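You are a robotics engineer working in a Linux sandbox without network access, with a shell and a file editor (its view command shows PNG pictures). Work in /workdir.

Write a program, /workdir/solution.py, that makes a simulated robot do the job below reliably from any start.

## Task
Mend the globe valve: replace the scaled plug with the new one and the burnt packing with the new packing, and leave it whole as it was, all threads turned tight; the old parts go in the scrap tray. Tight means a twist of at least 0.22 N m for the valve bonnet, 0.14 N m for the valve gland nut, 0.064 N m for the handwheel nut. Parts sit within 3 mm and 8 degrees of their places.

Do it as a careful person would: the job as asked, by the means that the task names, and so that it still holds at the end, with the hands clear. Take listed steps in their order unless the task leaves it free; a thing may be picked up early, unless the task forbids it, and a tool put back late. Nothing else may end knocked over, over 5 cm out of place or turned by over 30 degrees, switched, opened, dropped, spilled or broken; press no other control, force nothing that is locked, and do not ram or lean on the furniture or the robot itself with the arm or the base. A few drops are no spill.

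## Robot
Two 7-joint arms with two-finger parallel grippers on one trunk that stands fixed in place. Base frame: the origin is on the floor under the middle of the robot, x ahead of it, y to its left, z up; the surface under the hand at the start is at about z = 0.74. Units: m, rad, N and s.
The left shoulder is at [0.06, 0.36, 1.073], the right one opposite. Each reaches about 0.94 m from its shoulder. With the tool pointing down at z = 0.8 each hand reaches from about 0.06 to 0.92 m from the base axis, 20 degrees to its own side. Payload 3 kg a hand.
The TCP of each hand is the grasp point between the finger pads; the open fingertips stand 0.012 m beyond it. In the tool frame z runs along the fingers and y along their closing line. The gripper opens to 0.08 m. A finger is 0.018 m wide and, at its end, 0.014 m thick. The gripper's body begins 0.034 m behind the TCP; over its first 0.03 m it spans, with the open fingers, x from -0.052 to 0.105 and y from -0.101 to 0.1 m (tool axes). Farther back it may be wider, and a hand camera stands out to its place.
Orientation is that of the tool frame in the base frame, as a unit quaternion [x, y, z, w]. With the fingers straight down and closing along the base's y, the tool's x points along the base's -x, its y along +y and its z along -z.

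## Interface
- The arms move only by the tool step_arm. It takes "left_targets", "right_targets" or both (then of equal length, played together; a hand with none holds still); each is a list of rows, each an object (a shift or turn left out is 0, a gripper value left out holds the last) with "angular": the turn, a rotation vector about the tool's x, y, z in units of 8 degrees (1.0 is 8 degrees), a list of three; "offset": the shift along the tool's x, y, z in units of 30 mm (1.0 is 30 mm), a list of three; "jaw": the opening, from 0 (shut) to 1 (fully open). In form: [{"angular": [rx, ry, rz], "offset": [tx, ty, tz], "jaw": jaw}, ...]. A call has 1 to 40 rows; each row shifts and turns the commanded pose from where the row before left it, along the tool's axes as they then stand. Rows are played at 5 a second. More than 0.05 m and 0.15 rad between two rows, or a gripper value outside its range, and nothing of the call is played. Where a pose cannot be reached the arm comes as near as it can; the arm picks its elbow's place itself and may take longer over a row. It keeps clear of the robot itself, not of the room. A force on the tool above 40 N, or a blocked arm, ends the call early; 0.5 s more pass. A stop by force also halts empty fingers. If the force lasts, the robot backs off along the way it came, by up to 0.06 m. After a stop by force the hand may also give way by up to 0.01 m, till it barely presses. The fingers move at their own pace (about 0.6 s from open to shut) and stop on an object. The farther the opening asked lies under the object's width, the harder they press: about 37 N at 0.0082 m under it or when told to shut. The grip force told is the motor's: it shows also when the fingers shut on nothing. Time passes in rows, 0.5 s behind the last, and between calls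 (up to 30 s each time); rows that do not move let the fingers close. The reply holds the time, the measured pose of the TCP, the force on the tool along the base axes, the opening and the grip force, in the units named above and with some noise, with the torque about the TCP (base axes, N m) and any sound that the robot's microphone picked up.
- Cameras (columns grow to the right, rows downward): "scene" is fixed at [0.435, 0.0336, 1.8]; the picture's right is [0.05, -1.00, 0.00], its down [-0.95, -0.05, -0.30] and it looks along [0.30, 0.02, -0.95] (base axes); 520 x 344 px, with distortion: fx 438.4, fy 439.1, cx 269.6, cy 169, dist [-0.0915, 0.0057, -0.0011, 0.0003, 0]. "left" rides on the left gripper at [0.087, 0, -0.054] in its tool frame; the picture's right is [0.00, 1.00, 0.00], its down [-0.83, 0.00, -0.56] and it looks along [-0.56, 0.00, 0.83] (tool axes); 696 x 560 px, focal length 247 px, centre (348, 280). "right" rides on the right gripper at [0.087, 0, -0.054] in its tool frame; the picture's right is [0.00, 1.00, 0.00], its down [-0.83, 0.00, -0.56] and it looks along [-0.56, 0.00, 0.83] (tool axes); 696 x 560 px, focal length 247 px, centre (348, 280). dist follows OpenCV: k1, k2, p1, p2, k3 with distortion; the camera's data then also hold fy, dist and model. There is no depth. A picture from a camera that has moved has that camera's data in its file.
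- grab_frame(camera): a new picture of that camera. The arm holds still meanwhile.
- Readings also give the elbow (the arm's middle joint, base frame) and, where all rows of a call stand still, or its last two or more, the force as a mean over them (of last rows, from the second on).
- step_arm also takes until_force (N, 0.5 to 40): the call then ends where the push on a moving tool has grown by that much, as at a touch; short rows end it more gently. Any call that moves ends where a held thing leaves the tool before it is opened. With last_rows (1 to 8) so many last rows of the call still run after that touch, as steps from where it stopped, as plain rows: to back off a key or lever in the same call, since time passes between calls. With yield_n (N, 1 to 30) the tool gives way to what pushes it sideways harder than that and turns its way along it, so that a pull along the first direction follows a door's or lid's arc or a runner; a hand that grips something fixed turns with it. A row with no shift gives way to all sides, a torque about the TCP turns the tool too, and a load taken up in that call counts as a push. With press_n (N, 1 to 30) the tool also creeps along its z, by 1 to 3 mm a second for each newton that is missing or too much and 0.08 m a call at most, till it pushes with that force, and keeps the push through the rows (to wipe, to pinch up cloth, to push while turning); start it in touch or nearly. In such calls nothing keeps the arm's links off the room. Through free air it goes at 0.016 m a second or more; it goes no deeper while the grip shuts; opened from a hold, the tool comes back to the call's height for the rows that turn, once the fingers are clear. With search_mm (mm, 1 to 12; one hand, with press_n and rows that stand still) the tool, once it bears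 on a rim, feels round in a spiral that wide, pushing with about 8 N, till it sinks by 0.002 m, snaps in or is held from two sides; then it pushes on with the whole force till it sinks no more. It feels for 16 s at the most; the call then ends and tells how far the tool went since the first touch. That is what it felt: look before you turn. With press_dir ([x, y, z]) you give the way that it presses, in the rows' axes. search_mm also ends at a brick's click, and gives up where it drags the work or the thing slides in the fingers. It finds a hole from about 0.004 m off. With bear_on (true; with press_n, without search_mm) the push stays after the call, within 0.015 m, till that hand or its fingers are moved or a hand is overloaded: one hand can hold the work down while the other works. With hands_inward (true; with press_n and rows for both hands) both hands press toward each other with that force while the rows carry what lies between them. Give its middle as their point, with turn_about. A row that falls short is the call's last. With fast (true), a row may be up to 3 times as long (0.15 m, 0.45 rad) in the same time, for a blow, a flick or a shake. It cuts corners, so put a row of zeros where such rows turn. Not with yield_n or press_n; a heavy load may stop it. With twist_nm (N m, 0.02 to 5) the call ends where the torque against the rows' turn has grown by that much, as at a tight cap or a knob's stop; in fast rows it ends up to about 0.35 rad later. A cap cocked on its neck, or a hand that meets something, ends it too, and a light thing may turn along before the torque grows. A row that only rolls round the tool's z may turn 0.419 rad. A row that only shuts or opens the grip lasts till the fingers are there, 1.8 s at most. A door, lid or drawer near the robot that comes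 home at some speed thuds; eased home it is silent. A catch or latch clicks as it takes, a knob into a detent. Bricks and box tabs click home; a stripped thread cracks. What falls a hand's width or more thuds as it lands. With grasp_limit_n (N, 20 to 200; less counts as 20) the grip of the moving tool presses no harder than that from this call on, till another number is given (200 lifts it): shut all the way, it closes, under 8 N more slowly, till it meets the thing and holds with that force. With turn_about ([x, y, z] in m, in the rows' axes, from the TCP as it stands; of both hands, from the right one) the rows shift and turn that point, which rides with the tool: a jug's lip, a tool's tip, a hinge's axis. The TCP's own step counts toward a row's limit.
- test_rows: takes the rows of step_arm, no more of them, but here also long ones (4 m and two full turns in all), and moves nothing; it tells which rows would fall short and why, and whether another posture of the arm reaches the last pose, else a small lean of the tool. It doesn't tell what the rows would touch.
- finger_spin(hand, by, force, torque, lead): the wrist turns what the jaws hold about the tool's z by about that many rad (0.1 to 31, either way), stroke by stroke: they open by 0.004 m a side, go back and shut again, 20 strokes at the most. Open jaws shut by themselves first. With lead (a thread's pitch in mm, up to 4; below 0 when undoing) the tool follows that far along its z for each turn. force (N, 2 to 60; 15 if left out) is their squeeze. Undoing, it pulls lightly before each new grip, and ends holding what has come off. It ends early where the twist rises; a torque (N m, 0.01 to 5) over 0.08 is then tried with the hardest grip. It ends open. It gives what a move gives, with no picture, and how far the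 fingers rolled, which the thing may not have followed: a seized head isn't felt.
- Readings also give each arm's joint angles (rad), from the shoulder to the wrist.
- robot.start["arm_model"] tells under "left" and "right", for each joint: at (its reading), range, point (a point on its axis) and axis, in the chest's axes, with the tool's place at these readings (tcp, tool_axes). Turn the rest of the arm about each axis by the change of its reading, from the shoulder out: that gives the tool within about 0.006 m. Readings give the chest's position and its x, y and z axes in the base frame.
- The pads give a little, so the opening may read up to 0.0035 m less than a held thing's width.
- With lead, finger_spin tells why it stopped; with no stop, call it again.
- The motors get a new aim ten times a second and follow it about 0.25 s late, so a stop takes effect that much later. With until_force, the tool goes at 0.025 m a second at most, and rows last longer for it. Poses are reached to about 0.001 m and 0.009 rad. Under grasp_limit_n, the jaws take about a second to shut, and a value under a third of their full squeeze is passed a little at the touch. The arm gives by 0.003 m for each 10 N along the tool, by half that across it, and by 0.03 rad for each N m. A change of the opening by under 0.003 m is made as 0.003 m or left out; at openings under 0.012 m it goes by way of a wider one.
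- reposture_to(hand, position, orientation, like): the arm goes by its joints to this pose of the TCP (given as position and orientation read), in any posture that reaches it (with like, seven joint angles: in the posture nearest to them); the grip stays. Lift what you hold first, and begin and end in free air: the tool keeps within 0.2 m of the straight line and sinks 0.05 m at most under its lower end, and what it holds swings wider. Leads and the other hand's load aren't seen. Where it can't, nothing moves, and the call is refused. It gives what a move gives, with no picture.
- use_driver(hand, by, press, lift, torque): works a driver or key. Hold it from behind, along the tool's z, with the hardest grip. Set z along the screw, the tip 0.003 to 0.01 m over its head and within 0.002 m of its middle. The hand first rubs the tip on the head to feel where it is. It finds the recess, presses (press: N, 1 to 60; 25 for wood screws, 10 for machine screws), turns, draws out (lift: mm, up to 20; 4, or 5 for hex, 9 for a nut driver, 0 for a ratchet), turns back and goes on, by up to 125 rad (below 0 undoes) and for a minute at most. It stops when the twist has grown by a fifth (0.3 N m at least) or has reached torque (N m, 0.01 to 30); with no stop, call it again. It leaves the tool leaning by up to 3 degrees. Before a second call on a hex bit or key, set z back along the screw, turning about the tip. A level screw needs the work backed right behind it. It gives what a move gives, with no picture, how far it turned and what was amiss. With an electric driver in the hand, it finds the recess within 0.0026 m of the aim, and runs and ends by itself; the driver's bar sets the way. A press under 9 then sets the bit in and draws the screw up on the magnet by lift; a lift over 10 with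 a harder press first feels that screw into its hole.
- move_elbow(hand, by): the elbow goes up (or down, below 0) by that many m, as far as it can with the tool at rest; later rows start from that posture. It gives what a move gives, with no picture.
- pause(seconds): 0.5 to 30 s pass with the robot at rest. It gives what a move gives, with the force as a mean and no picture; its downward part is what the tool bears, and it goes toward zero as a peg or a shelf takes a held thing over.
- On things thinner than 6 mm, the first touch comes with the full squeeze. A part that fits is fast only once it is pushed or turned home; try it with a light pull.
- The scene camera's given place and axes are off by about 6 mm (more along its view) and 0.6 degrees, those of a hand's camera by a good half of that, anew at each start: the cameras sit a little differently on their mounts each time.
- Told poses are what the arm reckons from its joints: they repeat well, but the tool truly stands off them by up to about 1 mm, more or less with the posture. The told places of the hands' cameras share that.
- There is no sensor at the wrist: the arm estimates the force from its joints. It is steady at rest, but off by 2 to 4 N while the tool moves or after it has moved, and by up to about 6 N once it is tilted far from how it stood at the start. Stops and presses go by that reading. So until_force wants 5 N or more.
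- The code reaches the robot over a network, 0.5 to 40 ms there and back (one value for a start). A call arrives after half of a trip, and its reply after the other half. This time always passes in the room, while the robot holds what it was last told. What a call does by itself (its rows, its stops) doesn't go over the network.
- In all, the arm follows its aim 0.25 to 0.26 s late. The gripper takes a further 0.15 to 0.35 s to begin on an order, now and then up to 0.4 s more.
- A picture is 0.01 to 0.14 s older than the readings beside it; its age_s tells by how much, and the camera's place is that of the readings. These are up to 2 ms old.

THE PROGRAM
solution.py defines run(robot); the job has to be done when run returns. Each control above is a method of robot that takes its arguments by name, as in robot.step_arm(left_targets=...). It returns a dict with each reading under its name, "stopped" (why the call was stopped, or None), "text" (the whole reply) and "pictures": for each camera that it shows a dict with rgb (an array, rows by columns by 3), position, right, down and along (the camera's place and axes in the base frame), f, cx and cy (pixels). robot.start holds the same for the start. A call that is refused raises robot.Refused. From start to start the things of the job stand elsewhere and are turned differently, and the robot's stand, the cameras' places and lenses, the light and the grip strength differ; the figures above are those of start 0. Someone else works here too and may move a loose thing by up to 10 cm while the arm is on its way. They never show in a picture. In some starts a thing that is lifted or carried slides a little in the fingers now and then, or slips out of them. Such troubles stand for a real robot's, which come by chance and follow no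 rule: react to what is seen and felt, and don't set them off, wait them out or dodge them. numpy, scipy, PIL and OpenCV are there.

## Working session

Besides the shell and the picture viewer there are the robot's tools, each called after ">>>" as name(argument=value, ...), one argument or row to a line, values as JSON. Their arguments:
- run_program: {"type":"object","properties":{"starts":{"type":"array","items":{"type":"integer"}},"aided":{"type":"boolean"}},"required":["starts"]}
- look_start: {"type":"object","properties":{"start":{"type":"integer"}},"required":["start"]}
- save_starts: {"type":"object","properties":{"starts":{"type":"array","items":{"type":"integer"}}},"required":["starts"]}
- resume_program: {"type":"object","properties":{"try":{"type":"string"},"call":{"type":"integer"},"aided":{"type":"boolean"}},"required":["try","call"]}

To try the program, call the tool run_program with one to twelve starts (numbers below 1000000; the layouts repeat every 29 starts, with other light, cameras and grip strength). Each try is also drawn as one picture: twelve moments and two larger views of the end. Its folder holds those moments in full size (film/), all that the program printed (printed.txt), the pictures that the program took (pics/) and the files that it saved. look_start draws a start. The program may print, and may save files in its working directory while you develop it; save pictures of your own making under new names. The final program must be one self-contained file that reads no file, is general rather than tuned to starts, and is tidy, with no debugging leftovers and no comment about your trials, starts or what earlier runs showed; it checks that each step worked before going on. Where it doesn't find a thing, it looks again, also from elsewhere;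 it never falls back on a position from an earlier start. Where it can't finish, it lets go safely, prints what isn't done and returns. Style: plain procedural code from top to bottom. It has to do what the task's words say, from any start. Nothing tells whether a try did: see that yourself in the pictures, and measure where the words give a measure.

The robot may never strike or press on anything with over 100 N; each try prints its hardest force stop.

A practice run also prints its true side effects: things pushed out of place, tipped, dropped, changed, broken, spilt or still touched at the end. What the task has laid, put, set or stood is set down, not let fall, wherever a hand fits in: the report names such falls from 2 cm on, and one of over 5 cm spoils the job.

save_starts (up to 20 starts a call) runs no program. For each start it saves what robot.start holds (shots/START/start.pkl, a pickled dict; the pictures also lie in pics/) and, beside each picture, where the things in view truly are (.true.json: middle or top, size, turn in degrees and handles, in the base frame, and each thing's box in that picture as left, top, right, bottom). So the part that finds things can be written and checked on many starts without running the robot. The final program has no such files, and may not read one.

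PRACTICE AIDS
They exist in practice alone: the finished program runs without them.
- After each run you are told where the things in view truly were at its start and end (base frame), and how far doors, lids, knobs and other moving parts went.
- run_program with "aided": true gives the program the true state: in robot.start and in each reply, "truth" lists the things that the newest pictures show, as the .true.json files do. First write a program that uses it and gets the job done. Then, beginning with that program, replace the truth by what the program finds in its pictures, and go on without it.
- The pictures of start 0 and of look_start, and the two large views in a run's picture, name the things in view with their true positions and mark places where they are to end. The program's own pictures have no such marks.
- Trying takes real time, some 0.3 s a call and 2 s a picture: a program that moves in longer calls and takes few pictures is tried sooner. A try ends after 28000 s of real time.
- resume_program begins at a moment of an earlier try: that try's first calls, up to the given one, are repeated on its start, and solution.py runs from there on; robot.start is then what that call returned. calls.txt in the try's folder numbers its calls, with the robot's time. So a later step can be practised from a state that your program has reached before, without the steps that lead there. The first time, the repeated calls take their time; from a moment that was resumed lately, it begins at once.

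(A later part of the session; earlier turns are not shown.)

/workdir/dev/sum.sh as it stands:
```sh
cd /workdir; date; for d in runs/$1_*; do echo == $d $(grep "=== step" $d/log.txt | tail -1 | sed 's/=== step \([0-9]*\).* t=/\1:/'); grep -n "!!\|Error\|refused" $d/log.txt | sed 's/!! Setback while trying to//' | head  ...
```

View /workdir/pics/m.png

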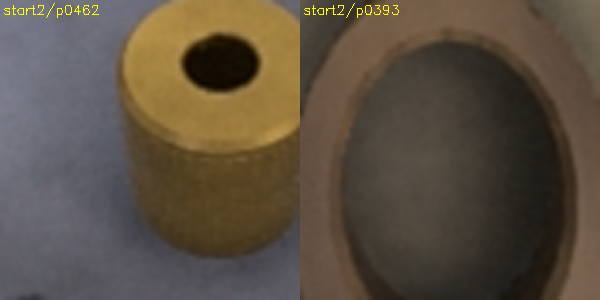

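>>> run_program(
  starts=[12,18,0,5,10,11,13,14,15,16,17,21],
  aided=true,
)

```text
start 12: the program ran to its end; ended at 1011 s after 693 calls; force stops 0; side effects: none; picture: runs/037_start12/film.png
truly, at the start (base frame, m): new plug middle [0.744, 0.284, 0.765], turned -152.0 degrees; new packing middle [0.884, 0.23, 0.749], turned 89.0 degrees; red handwheel middle [0.735, -0.07, 0.9], turned -90.0 degrees; wheel washer middle [0.735, -0.07, 0.907], turned -90.0 degrees; valve bonnet middle [0.735, -0.07, 0.836], turned -90.0 degrees; valve gland nut middle [0.735, -0.07, 0.868], turned -90.0 degrees; handwheel nut middle [0.735, -0.07, 0.916], turned -90.0 degrees; globe scrap top [0.704, -0.282, 0.744], turned -73.0 degrees; valve spares board middle [0.766, 0.165, 0.75], turned -93.0 degrees
truly, at the end (base frame, m): valve spindle middle [0.734, -0.07, 0.87], turned -91.0 degrees; red handwheel middle [0.733, -0.07, 0.9], turned -89.0 degrees; wheel washer middle [0.734, -0.07, 0.907], turned -97.0 degrees; valve bonnet middle [0.733, -0.07, 0.836], turned -13.0 degrees; valve gland nut middle [0.733, -0.07, 0.868], turned 77.0 degrees; handwheel nut middle [0.734, -0.07, 0.916], turned 1.0 degrees; scaled plug middle [0.71, -0.302, 0.769], turned -93.0 degrees; burnt packing middle [0.697, -0.264, 0.749], turned -31.0 degrees; globe scrap top [0.704, -0.282, 0.744], turned -73.0 degrees

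start 18: the program ran to its end; ended at 988 s after 733 calls; force stops 0; side effects: none; picture: runs/037_start18/film.png
truly, at the start (base frame, m): new plug middle [0.831, 0.306, 0.765], turned -101.0 degrees; new packing middle [0.84, 0.29, 0.745], turned 157.0 degrees; red handwheel middle [0.785, -0.07, 0.9], turned -90.0 degrees; wheel washer middle [0.785, -0.07, 0.907], turned -90.0 degrees; valve bonnet middle [0.785, -0.07, 0.836], turned -90.0 degrees; valve gland nut middle [0.785, -0.07, 0.868], turned -90.0 degrees; handwheel nut middle [0.785, -0.07, 0.916], turned -90.0 degrees; globe scrap top [0.753, -0.339, 0.744], turned -79.0 degrees; valve spares board middle [0.793, 0.173, 0.75], turned -86.0 degrees; scrap tray middle [0.753, -0.339, 0.751], turned -79.0 degrees
truly, at the end (base frame, m): new packing middle [0.784, -0.069, 0.866], turned 112.0 degrees; red handwheel middle [0.784, -0.07, 0.9], turned -90.0 degrees; wheel washer middle [0.784, -0.07, 0.907], turned -69.0 degrees; valve bonnet middle [0.784, -0.069, 0.836], turned -92.0 degrees; valve gland nut middle [0.784, -0.069, 0.868], turned 135.0 degrees; handwheel nut middle [0.907, -0.242, 0.748], turned 28.0 degrees; scaled plug middle [0.756, -0.359, 0.769], turned -112.0 degrees; burnt packing middle [0.746, -0.321, 0.749], turned -100.0 degrees; globe scrap top [0.753, -0.339, 0.744], turned -79.0 degrees

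start 0: the program ran to its end; ended at 1277 s after 899 calls; force stops 0; side effects: none; picture: runs/037_start0/film.png
truly, at the start (base frame, m): new plug middle [0.866, 0.223, 0.765], turned -129.0 degrees; new packing middle [0.867, 0.365, 0.745], turned -106.0 degrees; red handwheel middle [0.735, 0.03, 0.9], turned -90.0 degrees; wheel washer middle [0.735, 0.03, 0.907], turned -90.0 degrees; valve bonnet middle [0.735, 0.03, 0.836], turned -90.0 degrees; valve gland nut middle [0.735, 0.03, 0.868], turned -90.0 degrees; handwheel nut middle [0.735, 0.03, 0.916], turned -90.0 degrees; globe scrap top [0.709, -0.191, 0.744], turned -68.0 degrees; valve spares board middle [0.723, 0.303, 0.75], turned -81.0 degrees; globe valve body middle [0.735, 0.03, 0.781], turned -90.0 degrees; scrap tray middle [0.709, -0.191, 0.751], turned -68.0 degrees
truly, at the end (base frame, m): valve spindle middle [0.735, 0.031, 0.87], turned -96.0 degrees; red handwheel middle [0.734, 0.031, 0.9], turned -90.0 degrees; wheel washer middle [0.734, 0.031, 0.907], turned -104.0 degrees; valve bonnet middle [0.734, 0.032, 0.836], turned -25.0 degrees; valve gland nut middle [0.734, 0.032, 0.868], turned 124.0 degrees; handwheel nut middle [0.735, 0.031, 0.916], turned 153.0 degrees; scaled plug middle [0.716, -0.209, 0.769], turned -106.0 degrees; burnt packing middle [0.702, -0.173, 0.749], turned -28.0 degrees; globe scrap top [0.709, -0.191, 0.744], turned -68.0 degrees

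start 5: the program ran to its end; ended at 941 s after 629 calls; force stops 0; side effects: none; picture: runs/037_start5/film.png
truly, at the start (base frame, m): new plug middle [0.723, 0.392, 0.774], turned 55.0 degrees; new packing middle [0.696, 0.257, 0.754], turned -51.0 degrees; red handwheel middle [0.635, 0.03, 0.9], turned -90.0 degrees; wheel washer middle [0.635, 0.03, 0.907], turned -90.0 degrees; valve bonnet middle [0.635, 0.03, 0.836], turned -90.0 degrees; valve gland nut middle [0.635, 0.03, 0.868], turned -90.0 degrees; handwheel nut middle [0.635, 0.03, 0.916], turned -90.0 degrees; globe scrap top [0.615, -0.176, 0.744], turned -71.0 degrees
truly, at the end (base frame, m): valve spindle middle [0.634, 0.03, 0.87], turned -94.0 degrees; red handwheel middle [0.634, 0.03, 0.9], turned -91.0 degrees; wheel washer middle [0.634, 0.03, 0.907], turned -71.0 degrees; valve bonnet middle [0.634, 0.03, 0.836], turned -6.0 degrees; valve gland nut middle [0.634, 0.03, 0.868], turned 86.0 degrees; handwheel nut middle [0.634, 0.03, 0.916], turned -65.0 degrees; scaled plug middle [0.621, -0.196, 0.769], turned -107.0 degrees; burnt packing middle [0.608, -0.158, 0.749], turned -20.0 degrees; globe scrap top [0.615, -0.176, 0.744], turned -71.0 degrees; valve spares board middle [0.659, 0.304, 0.75], turned -80.0 degrees

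start 10: the program ran to its end; ended at 994 s after 679 calls; force stops 0; side effects: none; picture: runs/037_start10/film.png
truly, at the start (base frame, m): new plug middle [0.695, 0.234, 0.765], turned -91.0 degrees; new packing middle [0.83, 0.114, 0.745], turned -127.0 degrees; valve spindle middle [0.685, -0.12, 0.87], turned -90.0 degrees; red handwheel middle [0.685, -0.12, 0.9], turned -90.0 degrees; wheel washer middle [0.685, -0.12, 0.907], turned -90.0 degrees; valve bonnet middle [0.685, -0.12, 0.836], turned -90.0 degrees; valve gland nut middle [0.685, -0.12, 0.868], turned -90.0 degrees; handwheel nut middle [0.685, -0.12, 0.916], turned -90.0 degrees; globe scrap top [0.66, -0.339, 0.744], turned -89.0 degrees; valve spares board middle [0.695, 0.12, 0.75], turned -90.0 degrees; globe valve body middle [0.685, -0.12, 0.781], turned -90.0 degrees
truly, at the end (base frame, m): valve spindle middle [0.683, -0.12, 0.87], turned -92.0 degrees; red handwheel middle [0.683, -0.121, 0.9], turned -90.0 degrees; wheel washer middle [0.682, -0.121, 0.907], turned -83.0 degrees; valve bonnet middle [0.683, -0.121, 0.836], turned -20.0 degrees; valve gland nut middle [0.683, -0.121, 0.868], turned 75.0 degrees; handwheel nut middle [0.683, -0.12, 0.916], turned -75.0 degrees; scaled plug middle [0.66, -0.358, 0.769], turned -96.0 degrees; burnt packing middle [0.657, -0.318, 0.749], turned -33.0 degrees; globe scrap top [0.66, -0.339, 0.744], turned -89.0 degrees; scrap tray middle [0.66, -0.339, 0.751], turned -89.0 degrees

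start 11: the program ran to its end; ended at 1038 s after 700 calls; force stops 1, the hardest at 40 N; side effects: none; picture: runs/037_start11/film.png
truly, at the start (base frame, m): new plug middle [0.77, 0.205, 0.774], turned 21.0 degrees; new packing middle [0.6, -0.051, 0.745], turned 22.0 degrees; red handwheel middle [0.685, -0.07, 0.9], turned -90.0 degrees; wheel washer middle [0.685, -0.07, 0.907], turned -90.0 degrees; valve bonnet middle [0.685, -0.07, 0.836], turned -90.0 degrees; valve gland nut middle [0.685, -0.07, 0.868], turned -90.0 degrees; handwheel nut middle [0.685, -0.07, 0.916], turned -90.0 degrees; globe scrap top [0.712, -0.275, 0.744], turned -69.0 degrees; scrap tray middle [0.712, -0.275, 0.751], turned -69.0 degrees; globe valve body middle [0.685, -0.07, 0.781], turned -90.0 degrees
truly, at the end (base frame, m): valve spindle middle [0.682, -0.07, 0.87], turned -95.0 degrees; red handwheel middle [0.682, -0.07, 0.9], turned -91.0 degrees; wheel washer middle [0.682, -0.07, 0.907], turned -94.0 degrees; valve bonnet middle [0.682, -0.069, 0.836], turned -5.0 degrees; valve gland nut middle [0.682, -0.069, 0.868], turned 109.0 degrees; handwheel nut middle [0.682, -0.07, 0.916], turned 154.0 degrees; scaled plug middle [0.717, -0.293, 0.769], turned -109.0 degrees; burnt packing middle [0.702, -0.256, 0.749], turned -18.0 degrees; globe scrap top [0.712, -0.275, 0.744], turned -69.0 degrees

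start 13: the program ran to its end; ended at 983 s after 670 calls; force stops 0; side effects: none; picture: runs/037_start13/film.png
truly, at the start (base frame, m): new plug middle [0.72, 0.233, 0.774], turned -163.0 degrees; new packing middle [0.586, 0.223, 0.754], turned 32.0 degrees; valve spindle middle [0.635, -0.02, 0.87], turned -90.0 degrees; red handwheel middle [0.635, -0.02, 0.9], turned -90.0 degrees; wheel washer middle [0.635, -0.02, 0.907], turned -90.0 degrees; valve bonnet middle [0.635, -0.02, 0.836], turned -90.0 degrees; valve gland nut middle [0.635, -0.02, 0.868], turned -90.0 degrees; handwheel nut middle [0.635, -0.02, 0.916], turned -90.0 degrees; globe scrap top [0.618, -0.271, 0.744], turned -80.0 degrees; scrap tray middle [0.618, -0.271, 0.751], turned -80.0 degrees; globe valve body middle [0.635, -0.02, 0.781], turned -90.0 degrees; valve spares board middle [0.634, 0.237, 0.75], turned -85.0 degrees
truly, at the end (base frame, m): valve spindle middle [0.635, -0.019, 0.87], turned -88.0 degrees; red handwheel middle [0.635, -0.019, 0.9], turned -88.0 degrees; wheel washer middle [0.635, -0.019, 0.907], turned -83.0 degrees; valve bonnet middle [0.635, -0.019, 0.836], turned -38.0 degrees; valve gland nut middle [0.635, -0.019, 0.868], turned 114.0 degrees; handwheel nut middle [0.635, -0.019, 0.916], turned 160.0 degrees; scaled plug middle [0.623, -0.289, 0.769], turned -110.0 degrees; burnt packing middle [0.615, -0.252, 0.749], turned -81.0 degrees; globe scrap top [0.618, -0.271, 0.744], turned -80.0 degrees; scrap tray middle [0.618, -0.271, 0.751], turned -80.0 degrees; valve spares board middle [0.634, 0.237, 0.75], turned -85.0 degrees

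start 14: the program ran to its end; ended at 922 s after 625 calls; force stops 0; side effects: none; picture: runs/037_start14/film.png
truly, at the start (base frame, m): new plug middle [0.726, 0.152, 0.765], turned 87.0 degrees; new packing middle [0.71, 0.199, 0.745], turned 65.0 degrees; red handwheel middle [0.635, 0.08, 0.9], turned -90.0 degrees; wheel washer middle [0.635, 0.08, 0.907], turned -90.0 degrees; valve bonnet middle [0.635, 0.08, 0.836], turned -90.0 degrees; valve gland nut middle [0.635, 0.08, 0.868], turned -90.0 degrees; handwheel nut middle [0.635, 0.08, 0.916], turned -90.0 degrees; globe scrap top [0.6, -0.125, 0.744], turned -72.0 degrees; scrap tray middle [0.6, -0.125, 0.751], turned -72.0 degrees; valve spares board middle [0.639, 0.368, 0.75], turned -75.0 degrees; globe valve body middle [0.635, 0.08, 0.781], turned -90.0 degrees
truly, at the end (base frame, m): valve spindle middle [0.635, 0.08, 0.87], turned -96.0 degrees; red handwheel middle [0.635, 0.08, 0.9], turned -90.0 degrees; wheel washer middle [0.635, 0.08, 0.907], turned 157.0 degrees; valve bonnet middle [0.635, 0.08, 0.836], turned -1.0 degrees; valve gland nut middle [0.635, 0.08, 0.868], turned 91.0 degrees; handwheel nut middle [0.635, 0.08, 0.916], turned -62.0 degrees; scaled plug middle [0.61, -0.143, 0.769], turned -110.0 degrees; burnt packing middle [0.594, -0.107, 0.749], turned -14.0 degrees; globe scrap top [0.6, -0.125, 0.744], turned -72.0 degrees; valve spares board middle [0.639, 0.368, 0.75], turned -75.0 degrees; yellow duster middle [0.418, -0.645, 0.759], its own corners [[0.521, -0.725, 0.756], [0.454, -0.627, 0.743], [0.415, -0.489, 0.741], [0.335, -0.734, 0.741]], 35% lying open

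start 15: the program ran to its end; ended at 1017 s after 697 calls; force stops 0; side effects: none; picture: runs/037_start15/film.png
truly, at the start (base frame, m): new plug middle [0.686, 0.215, 0.774], turned -44.0 degrees; new packing middle [0.734, 0.066, 0.745], turned 39.0 degrees; valve spindle middle [0.635, -0.02, 0.87], turned -90.0 degrees; red handwheel middle [0.635, -0.02, 0.9], turned -90.0 degrees; wheel washer middle [0.635, -0.02, 0.907], turned -90.0 degrees; valve bonnet middle [0.635, -0.02, 0.836], turned -90.0 degrees; valve gland nut middle [0.635, -0.02, 0.868], turned -90.0 degrees; handwheel nut middle [0.635, -0.02, 0.916], turned -90.0 degrees; globe scrap top [0.621, -0.259, 0.744], turned -86.0 degrees; valve spares board middle [0.651, 0.237, 0.75], turned -94.0 degrees; scrap tray middle [0.621, -0.259, 0.751], turned -86.0 degrees; globe valve body middle [0.635, -0.02, 0.781], turned -90.0 degrees
truly, at the end (base frame, m): valve spindle middle [0.634, -0.019, 0.87], turned -99.0 degrees; red handwheel middle [0.634, -0.019, 0.9], turned -94.0 degrees; wheel washer middle [0.635, -0.019, 0.907], turned -89.0 degrees; valve bonnet middle [0.634, -0.019, 0.836], turned -2.0 degrees; valve gland nut middle [0.634, -0.019, 0.868], turned 133.0 degrees; handwheel nut middle [0.634, -0.019, 0.916], turned 158.0 degrees; scaled plug middle [0.622, -0.279, 0.769], turned -111.0 degrees; burnt packing middle [0.619, -0.239, 0.749], turned -29.0 degrees; globe scrap top [0.621, -0.259, 0.744], turned -86.0 degrees; scrap tray middle [0.621, -0.259, 0.751], turned -86.0 degrees

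start 16: the program ran to its end; ended at 955 s after 630 calls; force stops 0; side effects: none; picture: runs/037_start16/film.png
truly, at the start (base frame, m): new plug middle [0.772, 0.203, 0.765], turned 64.0 degrees; new packing middle [0.573, 0.277, 0.754], turned -62.0 degrees; red handwheel middle [0.635, 0.08, 0.9], turned -90.0 degrees; wheel washer middle [0.635, 0.08, 0.907], turned -90.0 degrees; valve bonnet middle [0.635, 0.08, 0.836], turned -90.0 degrees; valve gland nut middle [0.635, 0.08, 0.868], turned -90.0 degrees; handwheel nut middle [0.635, 0.08, 0.916], turned -90.0 degrees; globe scrap top [0.604, -0.204, 0.744], turned -62.0 degrees; scrap tray middle [0.604, -0.204, 0.751], turned -62.0 degrees; valve spares board middle [0.631, 0.318, 0.75], turned -84.0 degrees
truly, at the end (base frame, m): valve spindle middle [0.634, 0.08, 0.87], turned -86.0 degrees; red handwheel middle [0.633, 0.08, 0.9], turned -90.0 degrees; wheel washer middle [0.633, 0.08, 0.907], turned -79.0 degrees; valve bonnet middle [0.634, 0.08, 0.836], turned 4.0 degrees; valve gland nut middle [0.634, 0.08, 0.868], turned 89.0 degrees; handwheel nut middle [0.634, 0.08, 0.916], turned 175.0 degrees; scaled plug middle [0.613, -0.223, 0.769], turned -116.0 degrees; burnt packing middle [0.594, -0.188, 0.749], turned -18.0 degrees; globe scrap top [0.604, -0.204, 0.744], turned -62.0 degrees; yellow duster middle [0.418, -0.645, 0.759], its own corners [[0.522, -0.724, 0.756], [0.455, -0.627, 0.743], [0.415, -0.489, 0.741], [0.335, -0.733, 0.741]], 35% lying open; valve spares board middle [0.631, 0.318, 0.75], turned -84.0 degrees; scrap tray middle [0.604, -0.204, 0.751], turned -62.0 degrees

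start 17: the program ran to its end; ended at 961 s after 652 calls; force stops 0; side effects: none; picture: runs/037_start17/film.png
truly, at the start (base frame, m): new plug middle [0.813, 0.214, 0.774], turned 110.0 degrees; new packing middle [0.588, -0.042, 0.745], turned 144.0 degrees; red handwheel middle [0.685, -0.12, 0.9], turned -90.0 degrees; wheel washer middle [0.685, -0.12, 0.907], turned -90.0 degrees; valve bonnet middle [0.685, -0.12, 0.836], turned -90.0 degrees; valve gland nut middle [0.685, -0.12, 0.868], turned -90.0 degrees; handwheel nut middle [0.685, -0.12, 0.916], turned -90.0 degrees; globe scrap top [0.683, -0.322, 0.744], turned -67.0 degrees
truly, at the end (base frame, m): valve spindle middle [0.683, -0.119, 0.87], turned -91.0 degrees; red handwheel middle [0.683, -0.119, 0.9], turned -91.0 degrees; wheel washer middle [0.683, -0.12, 0.907], turned -93.0 degrees; valve bonnet middle [0.683, -0.12, 0.836], turned -85.0 degrees; valve gland nut middle [0.683, -0.12, 0.868], turned 35.0 degrees; handwheel nut middle [0.683, -0.119, 0.916], turned -76.0 degrees; scaled plug middle [0.69, -0.34, 0.769], turned -109.0 degrees; burnt packing middle [0.673, -0.303, 0.749], turned -49.0 degrees; globe scrap top [0.683, -0.322, 0.744], turned -67.0 degrees

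start 21: the program ran to its end; ended at 972 s after 649 calls; force stops 0; side effects: none; picture: runs/037_start21/film.png
truly, at the start (base frame, m): new plug middle [0.757, 0.224, 0.765], turned -112.0 degrees; new packing middle [0.725, 0.106, 0.754], turned -102.0 degrees; red handwheel middle [0.635, -0.12, 0.9], turned -90.0 degrees; wheel washer middle [0.635, -0.12, 0.907], turned -90.0 degrees; valve bonnet middle [0.635, -0.12, 0.836], turned -90.0 degrees; valve gland nut middle [0.635, -0.12, 0.868], turned -90.0 degrees; handwheel nut middle [0.635, -0.12, 0.916], turned -90.0 degrees; globe scrap top [0.66, -0.32, 0.744], turned -82.0 degrees; scrap tray middle [0.66, -0.32, 0.751], turned -82.0 degrees; globe valve body middle [0.635, -0.12, 0.781], turned -90.0 degrees; globe valve leaflet middle [0.886, -0.129, 0.873], turned -84.0 degrees; valve spares board middle [0.634, 0.137, 0.75], turned -87.0 degrees
truly, at the end (base frame, m): valve spindle middle [0.632, -0.119, 0.87], turned -96.0 degrees; red handwheel middle [0.632, -0.119, 0.9], turned -96.0 degrees; wheel washer middle [0.632, -0.119, 0.907], turned -105.0 degrees; valve bonnet middle [0.632, -0.119, 0.836], turned -15.0 degrees; valve gland nut middle [0.632, -0.119, 0.868], turned 77.0 degrees; handwheel nut middle [0.632, -0.119, 0.916], turned -72.0 degrees; scaled plug middle [0.662, -0.339, 0.769], turned -112.0 degrees; burnt packing middle [0.656, -0.299, 0.749], turned 4.0 degrees; globe scrap top [0.66, -0.32, 0.744], turned -82.0 degrees; scrap tray middle [0.66, -0.32, 0.751], turned -82.0 degrees
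```

```bash
cd /workdir; sh dev/sum.sh 037 7
```

```text
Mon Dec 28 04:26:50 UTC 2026
== runs/037_start0 19:1139
389: fit the new plug: the new plug slipped in the fingers.
459: fit the new plug: the new plug slipped in the fingers.
597: fit the spindle and the bonnet: the spindle slipped in the fingers.
819: fit the handwheel: the wheel slipped in the fingers.
970:!! The valve is mended.
== runs/037_start10 19:860
753:!! The valve is mended.
== runs/037_start11 19:901
761:!! The valve is mended.
== runs/037_start12 19:872
764:!! The valve is mended.
== runs/037_start13 19:848
128: take off the handwheel nut: the nut slipped in the fingers.
738:!! The valve is mended.
== runs/037_start14 19:786
698:!! The valve is mended.
== runs/037_start15 19:882
751:!! The valve is mended.
== runs/037_start16 19:822
702:!! The valve is mended.
== runs/037_start17 19:828
731:!! The valve is mended.
== runs/037_start18 19:927
92: take off the handwheel nut: the nut slipped in the fingers.
495: fit the new packing: something is in the way of the fingers at the new packing.
510: fit the new packing: something is in the way of the fingers at the new packing.
747: tighten the handwheel nut: the nut has moved.
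759: tighten the handwheel nut: the nut has moved.
771: tighten the handwheel nut: the nut has moved.
777: tighten the handwheel nut: there is no way to take hold of the nut.
== runs/037_start21 19:833
446: fit the new packing: something is in the way of the fingers at the new packing.
595: fit the handwheel: the wheel has moved.
734:!! The valve is mended.
== runs/037_start5 19:803
702:!! The valve is mended.
```

```bash
cd /workdir; ls; wc -l src/*.py; cat src/a_head.py src/b_motion.py
```

```text
dev
pics
runs
shots
solution.py
src
src_035
src_truth
start0
  131 src/a_head.py
  226 src/b_motion.py
   83 src/c_room.py
  320 src/d_find.py
  107 src/d_search.py
  177 src/d_see.py
  232 src/e_handle.py
  244 src/f_valve.py
  173 src/g_job.py
  108 src/z_dev.py
 1801 total
"""Mends a globe valve: strips it, swaps its plug and packing, and builds it up again."""
import re

import cv2
import numpy as np
from scipy.optimize import least_squares
from scipy.spatial.transform import Rotation

TABLE = 0.74
SIDE = {'left': 1, 'right': -1}
OTHER = {'left': 'right', 'right': 'left'}
UP = np.array([0.0, 0.0, 1.0])
DOWN = np.diag([-1.0, 1.0, -1.0])
TURN = 2 * np.pi
TRAVEL = TABLE + 0.23
REACH = 0.79
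FINGERTIP = 0.012
CLEARANCE = 0.014   # how much wider than a part the fingers open to pass round it
TIGHT = 100     # the cost of a pose in which the hand barely fits
MAP_CELL = 0.002
CHROMA = 2.0    # how much more a change of hue counts toward an edge than one of brightness
FAINT = 0.015   # the slope of brightness, per pixel, at which an edge begins to count

# Metres. grip: the TCP over the part's foot; seat: the foot over the table in the whole valve.
# least: the score at which a fit in a picture counts as that part.
PARTS = {
    'nut': dict(tall=0.013, wide=0.017, jaws=0.016, grip=0.0145, seat=0.169, colour='brass', least=0.5),
    'washer': dict(tall=0.004, wide=0.025, jaws=0.0245, grip=0.0115, seat=0.165, colour='blue', least=0.4),
    'wheel': dict(tall=0.010, wide=0.056, jaws=0.0535, grip=0.013, seat=0.155, colour='red', least=0.35),
    'gland': dict(tall=0.032, wide=0.029, jaws=0.0288, grip=0.033, seat=0.112, colour='brass', least=0.42),
    'follower': dict(tall=0.009, wide=0.017, jaws=0.0166, grip=0.0135, seat=0.131, colour='steel', least=0.52),
    'old packing': dict(tall=0.011, wide=0.017, jaws=0.0166, grip=0.0135, seat=0.120, colour='burnt', least=0.48),
    'new packing': dict(tall=0.011, wide=0.017, jaws=0.0166, grip=0.0135, seat=0.120, colour='white', least=0.38),
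    'bonnet': dict(tall=0.048, wide=0.042, jaws=0.028, grip=0.040, seat=0.072, colour='copper', least=0.3),
    'spindle': dict(tall=0.0915, wide=0.042, jaws=0.0099, grip=0.065, seat=0.084, colour='copper', least=0.3),
    'old plug': dict(tall=0.050, wide=0.021, jaws=0.0112, grip=0.047, seat=0.048, colour='scale', least=0.28),
    'new plug': dict(tall=0.050, wide=0.021, jaws=0.0112, grip=0.047, seat=0.048, colour='brass', least=0.28),
}
REVERSIBLE = ('washer', 'follower', 'old packing', 'new packing')
# Half sections of the turned parts: radius and height in millimetres.
PACKING = [(0, 0), (5.5, 0), (8.6, 0.3), (8.6, 10.7), (5.5, 11), (0, 11)]
PLUG = [(0, 0), (3.8, 0.6), (3.8, 10), (7.8, 10.3), (10.6, 14), (10.6, 18), (7.4, 20.3), (7.4, 34.5), (5.7, 35),
        (5.7, 49.5), (0, 50)]
SECTIONS = {
    'body': [(0, 72), (20.2, 72), (14.2, 75.5), (14.2, 82), (11.5, 82), (0, 82)],
    'bonnet': [(0, 0), (20.7, 0), (20.7, 15.6), (14.5, 21.2), (13.7, 39.5), (9.3, 40), (9.3, 47.5), (5.8, 48), (0, 48)],
    'spindle': [(0, 0), (4.9, 0), (4.9, 71.3), (2.3, 80), (2.3, 91), (0, 91.5)],
    'follower': [(0, 0), (5.7, 0), (8.5, 0.4), (8.5, 8.6), (5.7, 9), (0, 9)],
    'gland': [(0, 0), (14.6, 0.8), (14.6, 31), (5.6, 32), (0, 32)],
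    'wheel': [(21, 2.7), (25.8, 0), (27.6, 2.9), (27.6, 7.2), (22.7, 10), (21, 7.3)],
    'washer': [(0, 0), (12.6, 0), (12.6, 3.7), (3, 4), (0, 4)],
    'nut': [(0, 0), (0, 3), (8.8, 3.2), (8.8, 13), (3.8, 13.2), (0, 13.2)],
    'old packing': PACKING, 'new packing': PACKING, 'old plug': PLUG, 'new plug': PLUG,
}
# Logarithms of brightness, red over green and green over blue, all against the table; their spreads; and the mean
# likeness to that colour over a part in plain view.
COLOURS = {
    'table': ((-0.1, 0, 0), (0.35, 0.06, 0.08), 0.5),
    'yellow': ((0.1, 0.23, 1.09), (0.6, 0.12, 0.3), 0.5),
    'brass': ((-0.2, 0.24, 0.68), (0.7, 0.1, 0.22), 0.5),
    'copper': ((-0.6, 0.41, 0.52), (0.6, 0.12, 0.2), 0.4),
    'red': ((-0.8, 0.96, 0.07), (0.7, 0.3, 0.2), 0.3),
    'blue': ((-0.5, -0.42, -0.34), (0.6, 0.2, 0.2), 0.3),
    'burnt': ((-1.2, 0.12, 0.14), (0.45, 0.12, 0.17), 0.25),
    'scale': ((-0.7, 0.0, 0.2), (0.5, 0.08, 0.12), 0.4),
    'white': ((0.5, 0.03, 0.06), (0.28, 0.06, 0.09), 0.18),
    'steel': ((-0.1, 0.01, 0.02), (0.45, 0.06, 0.1), 0.3),
}
SHADES = (0.0, 0.3, 0.6)    # how much the hand's shadow may take off the brightness
# Turns of each thread and its pitch.
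THREADS = {'nut': (6, 0.0008), 'gland': (4, 0.0013), 'bonnet': (4, 0.0015)}
FLOORS = {'table': TABLE, 'tray': TABLE + 0.004, 'board': TABLE + 0.009, 'base': TABLE + 0.018}
BASE_SIZE = np.array([0.09, 0.14])
TRAY_SIZE = np.array([0.12, 0.10])
LEAFLET_WIDTH = 0.42
PAD_SHIFT = np.array([-0.0004, 0, -0.0024])
BODY_TOP = 0.082
BONNET_LIFT = 0.006
BONNET_HANG = 0.013
SPINDLE_TIP = 0.1755
LOWEST_OVER_SPINDLE = SPINDLE_TIP - 0.032

link = {}       # the robot and its newest readings
aim = {}        # hand: pose as x, y, z, yaw and the two parts of its lean
command = {}    # hand: position and axes that the robot has been told to hold
held = {}       # hand: name, foot and axes of the part in the tool's frame
loose = {}      # name: foot, axes and floor of a part that is off the valve
lost = {}       # name: where a part that has to be looked for was last
fitted = {}     # name: height of the foot over the table, for parts on the valve
cameras = {}    # hand: shift and turn of the camera on its mount, and the table's colour in it
scene = {}      # valve, tray, leaflet and the map of the bare table


class Setback(Exception):
    """A step did not work."""


class Caught(Setback):
    """A part would not come off the valve."""


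# ---------------------------------------------------------------- where the parts are

def standing(name, height):
    """The height on the valve of a part and, with the spindle, of the bonnet that comes along with it."""
    bonnet = height - PARTS['spindle']['seat'] + PARTS['bonnet']['seat'] + BONNET_LIFT
    return {name: height, 'bonnet': bonnet} if name == 'spindle' else {name: height}


def forget(name):
    loose.pop(name, None)
    lost.pop(name, None)
    for part in standing(name, 0.0):
        fitted.pop(part, None)


def lose(name, last):
    """Notes that a part has to be looked for, and where it was last."""
    forget(name)
    lost[name] = np.array([*last[:2], TABLE])


def rest_height(name):
    """Where a part belongs now; those on the bonnet stand higher till it is screwed home."""
    raised = name in ('old packing', 'new packing', 'follower', 'gland') and 'bonnet' in fitted
    return PARTS[name]['seat'] + (fitted['bonnet'] - PARTS['bonnet']['seat'] if raised else 0.0)


def note_fitted(name, height):
    forget(name)
    fitted.update(standing(name, height))


# ---------------------------------------------------------------- poses and motion

def spin(angle):
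    return Rotation.from_rotvec([0, 0, angle]).as_matrix()


def heading(angle):
    return np.array([np.cos(angle), np.sin(angle), 0.0])


def make_pose(point, yaw, tilt=0.0, toward=None):
    """Tool pose with this yaw, its fingers tilted from straight down toward a direction."""
    toward = yaw if toward is None else toward
    return np.array([*point, yaw, tilt * np.sin(toward), -tilt * np.cos(toward)])


def axes_of(pose):
    return Rotation.from_rotvec([pose[4], pose[5], 0]).as_matrix() @ spin(pose[3]) @ DOWN


def swing(start, end):
    """The shortest turn from one direction to another, as a rotation vector."""
    normal = np.cross(start, end)
    size = np.linalg.norm(normal)
    return normal / max(size, 1e-12) * np.arctan2(size, start @ end)


def pose_of(point, axes, near_yaw):
    lean = swing(-UP, axes[:, 2])
    flat = Rotation.from_rotvec(-lean).as_matrix() @ axes @ DOWN
    yaw = near_yaw + wrap(np.arctan2(flat[1, 0], flat[0, 0]) - near_yaw)
    return np.array([*point, yaw, lean[0], lean[1]])


def wrap(angle, period=TURN):
    return (angle + period / 2) % period - period / 2


def shifted(pose, by):
    return np.array([*(pose[:3] + by), *pose[3:]])


def at_height(pose, z):
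    return shifted(pose, UP * (z - pose[2]))


def reading(hand, name):
    return link['readings'][f'{hand}_{name}']


def tool(hand):
    return np.array(reading(hand, 'position')), Rotation.from_quat(reading(hand, 'orientation')).as_matrix()


def from_shoulder(hand, point):
    return np.asarray(point)[:2] - link['shoulder'][hand][:2]


def bearing(hand, point):
    x, y = from_shoulder(hand, point)
    return np.arctan2(y, x)


def distance(hand, point):
    return np.linalg.norm(from_shoulder(hand, point))


def mid_yaw(hand, point):
    """The yaw at which the wrist's last joint stands in the middle of its range."""
    return bearing(hand, point) + SIDE[hand] * np.mean(link['roll range'][hand])


def call(control, **arguments):
    try:
        reply = getattr(link['robot'], control)(**arguments)
    except link['robot'].Refused as refusal:
        raise Setback(f'{control} was refused: {refusal}')
    if 'time' in reply:
        link['readings'] = reply
    return reply


def adopt_measured(hand):
    point, axes = tool(hand)
    aim[hand] = pose_of(point, axes, bearing(hand, point) + SIDE[hand] * reading(hand, 'joint angles')[6])
    command[hand] = point, axes


def plan(hand, poses, step, turn):
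    """Rows through the poses, rounded as the robot rounds them, and where they end."""
    last, (point, axes), rows = aim[hand], command[hand], []
    for pose in poses:
        change = pose - last
        count = int(np.ceil(max(np.linalg.norm(change[:3]) / step, np.linalg.norm(change[3:]) / turn, 1) - 1e-6))
        for k in range(1, count + 1):
            between = last + change * k / count
            offset = np.round(axes.T @ (between[:3] - point), 4)
            angular = np.round(Rotation.from_matrix(axes.T @ axes_of(between)).as_rotvec(), 3)
            point, axes = point + axes @ offset, axes @ Rotation.from_rotvec(angular).as_matrix()
            rows.append({'offset': (offset / 0.03).tolist(), 'angular': (angular / np.radians(8)).tolist()})
        last = pose
    return rows, (point, axes)


def reachable(hand, *poses):
    rows, _ = plan(hand, poses, 0.25, 0.5)
    try:
        return 'fall short' not in call('test_rows', **{hand + '_targets': rows[:40]})['text']
    except Setback:
        return False


def jaw_row(opening):
    return {'jaw': float(np.clip(opening / 0.08, 0, 1))}


def play(hand, rows, **options):
    """Plays rows. True if a touch that was asked for ended them; any other stop is a setback."""
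    for first in range(0, len(rows), 40):
        reply = call('step_arm', **{hand + '_targets': rows[first:first + 40]}, **options)
        stopped = reply['stopped'] or ''
        short = 'out of reach' in reply['text']
        if stopped or short:
            break
    if short or (stopped and "row's line" not in reply['text']):
        adopt_measured(hand)
    if hand in held and reading(hand, 'opening') < 0.85 * held[hand]['width']:
        adopt_measured(hand)
        name = held.pop(hand)['name']
        lose(name, aim[hand])
        raise Setback(f'the {name} slipped in the fingers')
    if short or (stopped and 'until_force' not in options):
        raise Setback(f'the {hand} arm did not get through: {stopped or "out of reach"}')
    return bool(stopped)


def move(hand, *poses, step=0.045, turn=0.13, before=(), after=(), opening=None, **options):
    rows, command[hand] = plan(hand, poses, step, turn)
    aim[hand] = poses[-1]
    if opening is not None:
        rows[0].update(jaw_row(opening))
    return play(hand, [*before, *rows, *after], **options)


def glide(hand, pose, opening=None):
    """A move through free air; it also trims away drift between the plan and the readings."""
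    rolling = abs(pose[3] - aim[hand][3]) > 0.6
    step = 0.045 if hand in held else 0.06
    move(hand, pose, step=step, turn=0.3 if rolling else 0.18, opening=opening, fast=True)
    (point, axes), (seen_point, seen_axes) = command[hand], tool(hand)
    error = Rotation.from_matrix(seen_axes @ axes.T).as_rotvec()
    command[hand] = point + 0.1 * (seen_point - point), Rotation.from_rotvec(0.1 * error).as_matrix() @ axes


def feel(hand, pose, force=6, step=0.002):
    """Goes slowly and straight to a pose. True if it touched something on the way."""
    start = aim[hand]
    way = (pose - start)[:3] / max(np.linalg.norm((pose - start)[:3]), 1e-9)
    touched = move(hand, pose, step=step, until_force=force)
    if touched and aim[hand] is pose:
        back = way * (way @ (tool(hand)[0] - pose[:3]))
        aim[hand] = shifted(pose, back)
        command[hand] = command[hand][0] + back, command[hand][1]
    return touched


def set_jaws(hand, opening):
    play(hand, [jaw_row(opening)])
    return reading(hand, 'opening')


def rise(hand):
    if aim[hand][2] < TRAVEL - 0.03:
        glide(hand, at_height(aim[hand], TRAVEL))


def reposture(hand, pose):
    """Goes by the joints to a place high over a pose, with the elbow over the line from shoulder to hand."""
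    height, ahead = max(aim[hand][2], pose[2], TRAVEL + 0.08), bearing(hand, pose)
    if aim[hand][2] < height - 0.01 and reachable(hand, at_height(aim[hand], height)):
        glide(hand, at_height(aim[hand], height))
    call('reposture_to', hand=hand, position=[*pose[:2].tolist(), float(height)],
         orientation=Rotation.from_matrix(axes_of(pose)).as_quat().tolist(),
         like=np.array([-SIDE[hand] * ahead, 0.4, 0, 1.5, 0, 1.2, SIDE[hand] * (pose[3] - ahead)]).tolist())
    adopt_measured(hand)


def untwist(hand, limit=0.55):
    """Straightens an arm whose elbow has wandered sideways, if it can be done."""
    if abs(reading(hand, 'joint angles')[2]) > limit and hand not in held and np.hypot(*aim[hand][4:]) < 0.3:
        try:
            reposture(hand, aim[hand])
        except Setback as setback:
            print(f'The {hand} arm keeps its posture: {setback}.')


def cross(hand, pose, opening=None):
    """A move high over the table; by the joints if the arm cannot follow the straight line."""
    untwist(hand)
    if not reachable(hand, pose):
        reposture(hand, pose)
    glide(hand, pose, opening)


def travel(hand, pose, opening=None):
    """Up, across and down to a pose, with the other arm out of the way."""
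    go_home(OTHER[hand])
    link['home'].discard(hand)
    rise(hand)
    cross(hand, at_height(pose, max(pose[2], TRAVEL)), opening)
    if pose[2] < TRAVEL - 1e-4:
        glide(hand, pose)


def go_home(hand):
    """Takes a hand out of the other's way; with a part in it, it stays low over the table."""
    if hand not in link['home'] and hand != link['holding']:
        rise(hand)
        if hand in held:
            cross(hand, make_pose(scene['valve'] + [-0.17, 0.22 * SIDE[hand], 0.23], 0.0))
        else:
            glide(hand, at_height(aim[hand], max(aim[hand][2], TRAVEL + 0.06)))
            cross(hand, make_pose(link['shoulder'][hand] + [0.36, 0.04 * SIDE[hand], 0.03], 0.0))
        link['home'].add(hand)
```

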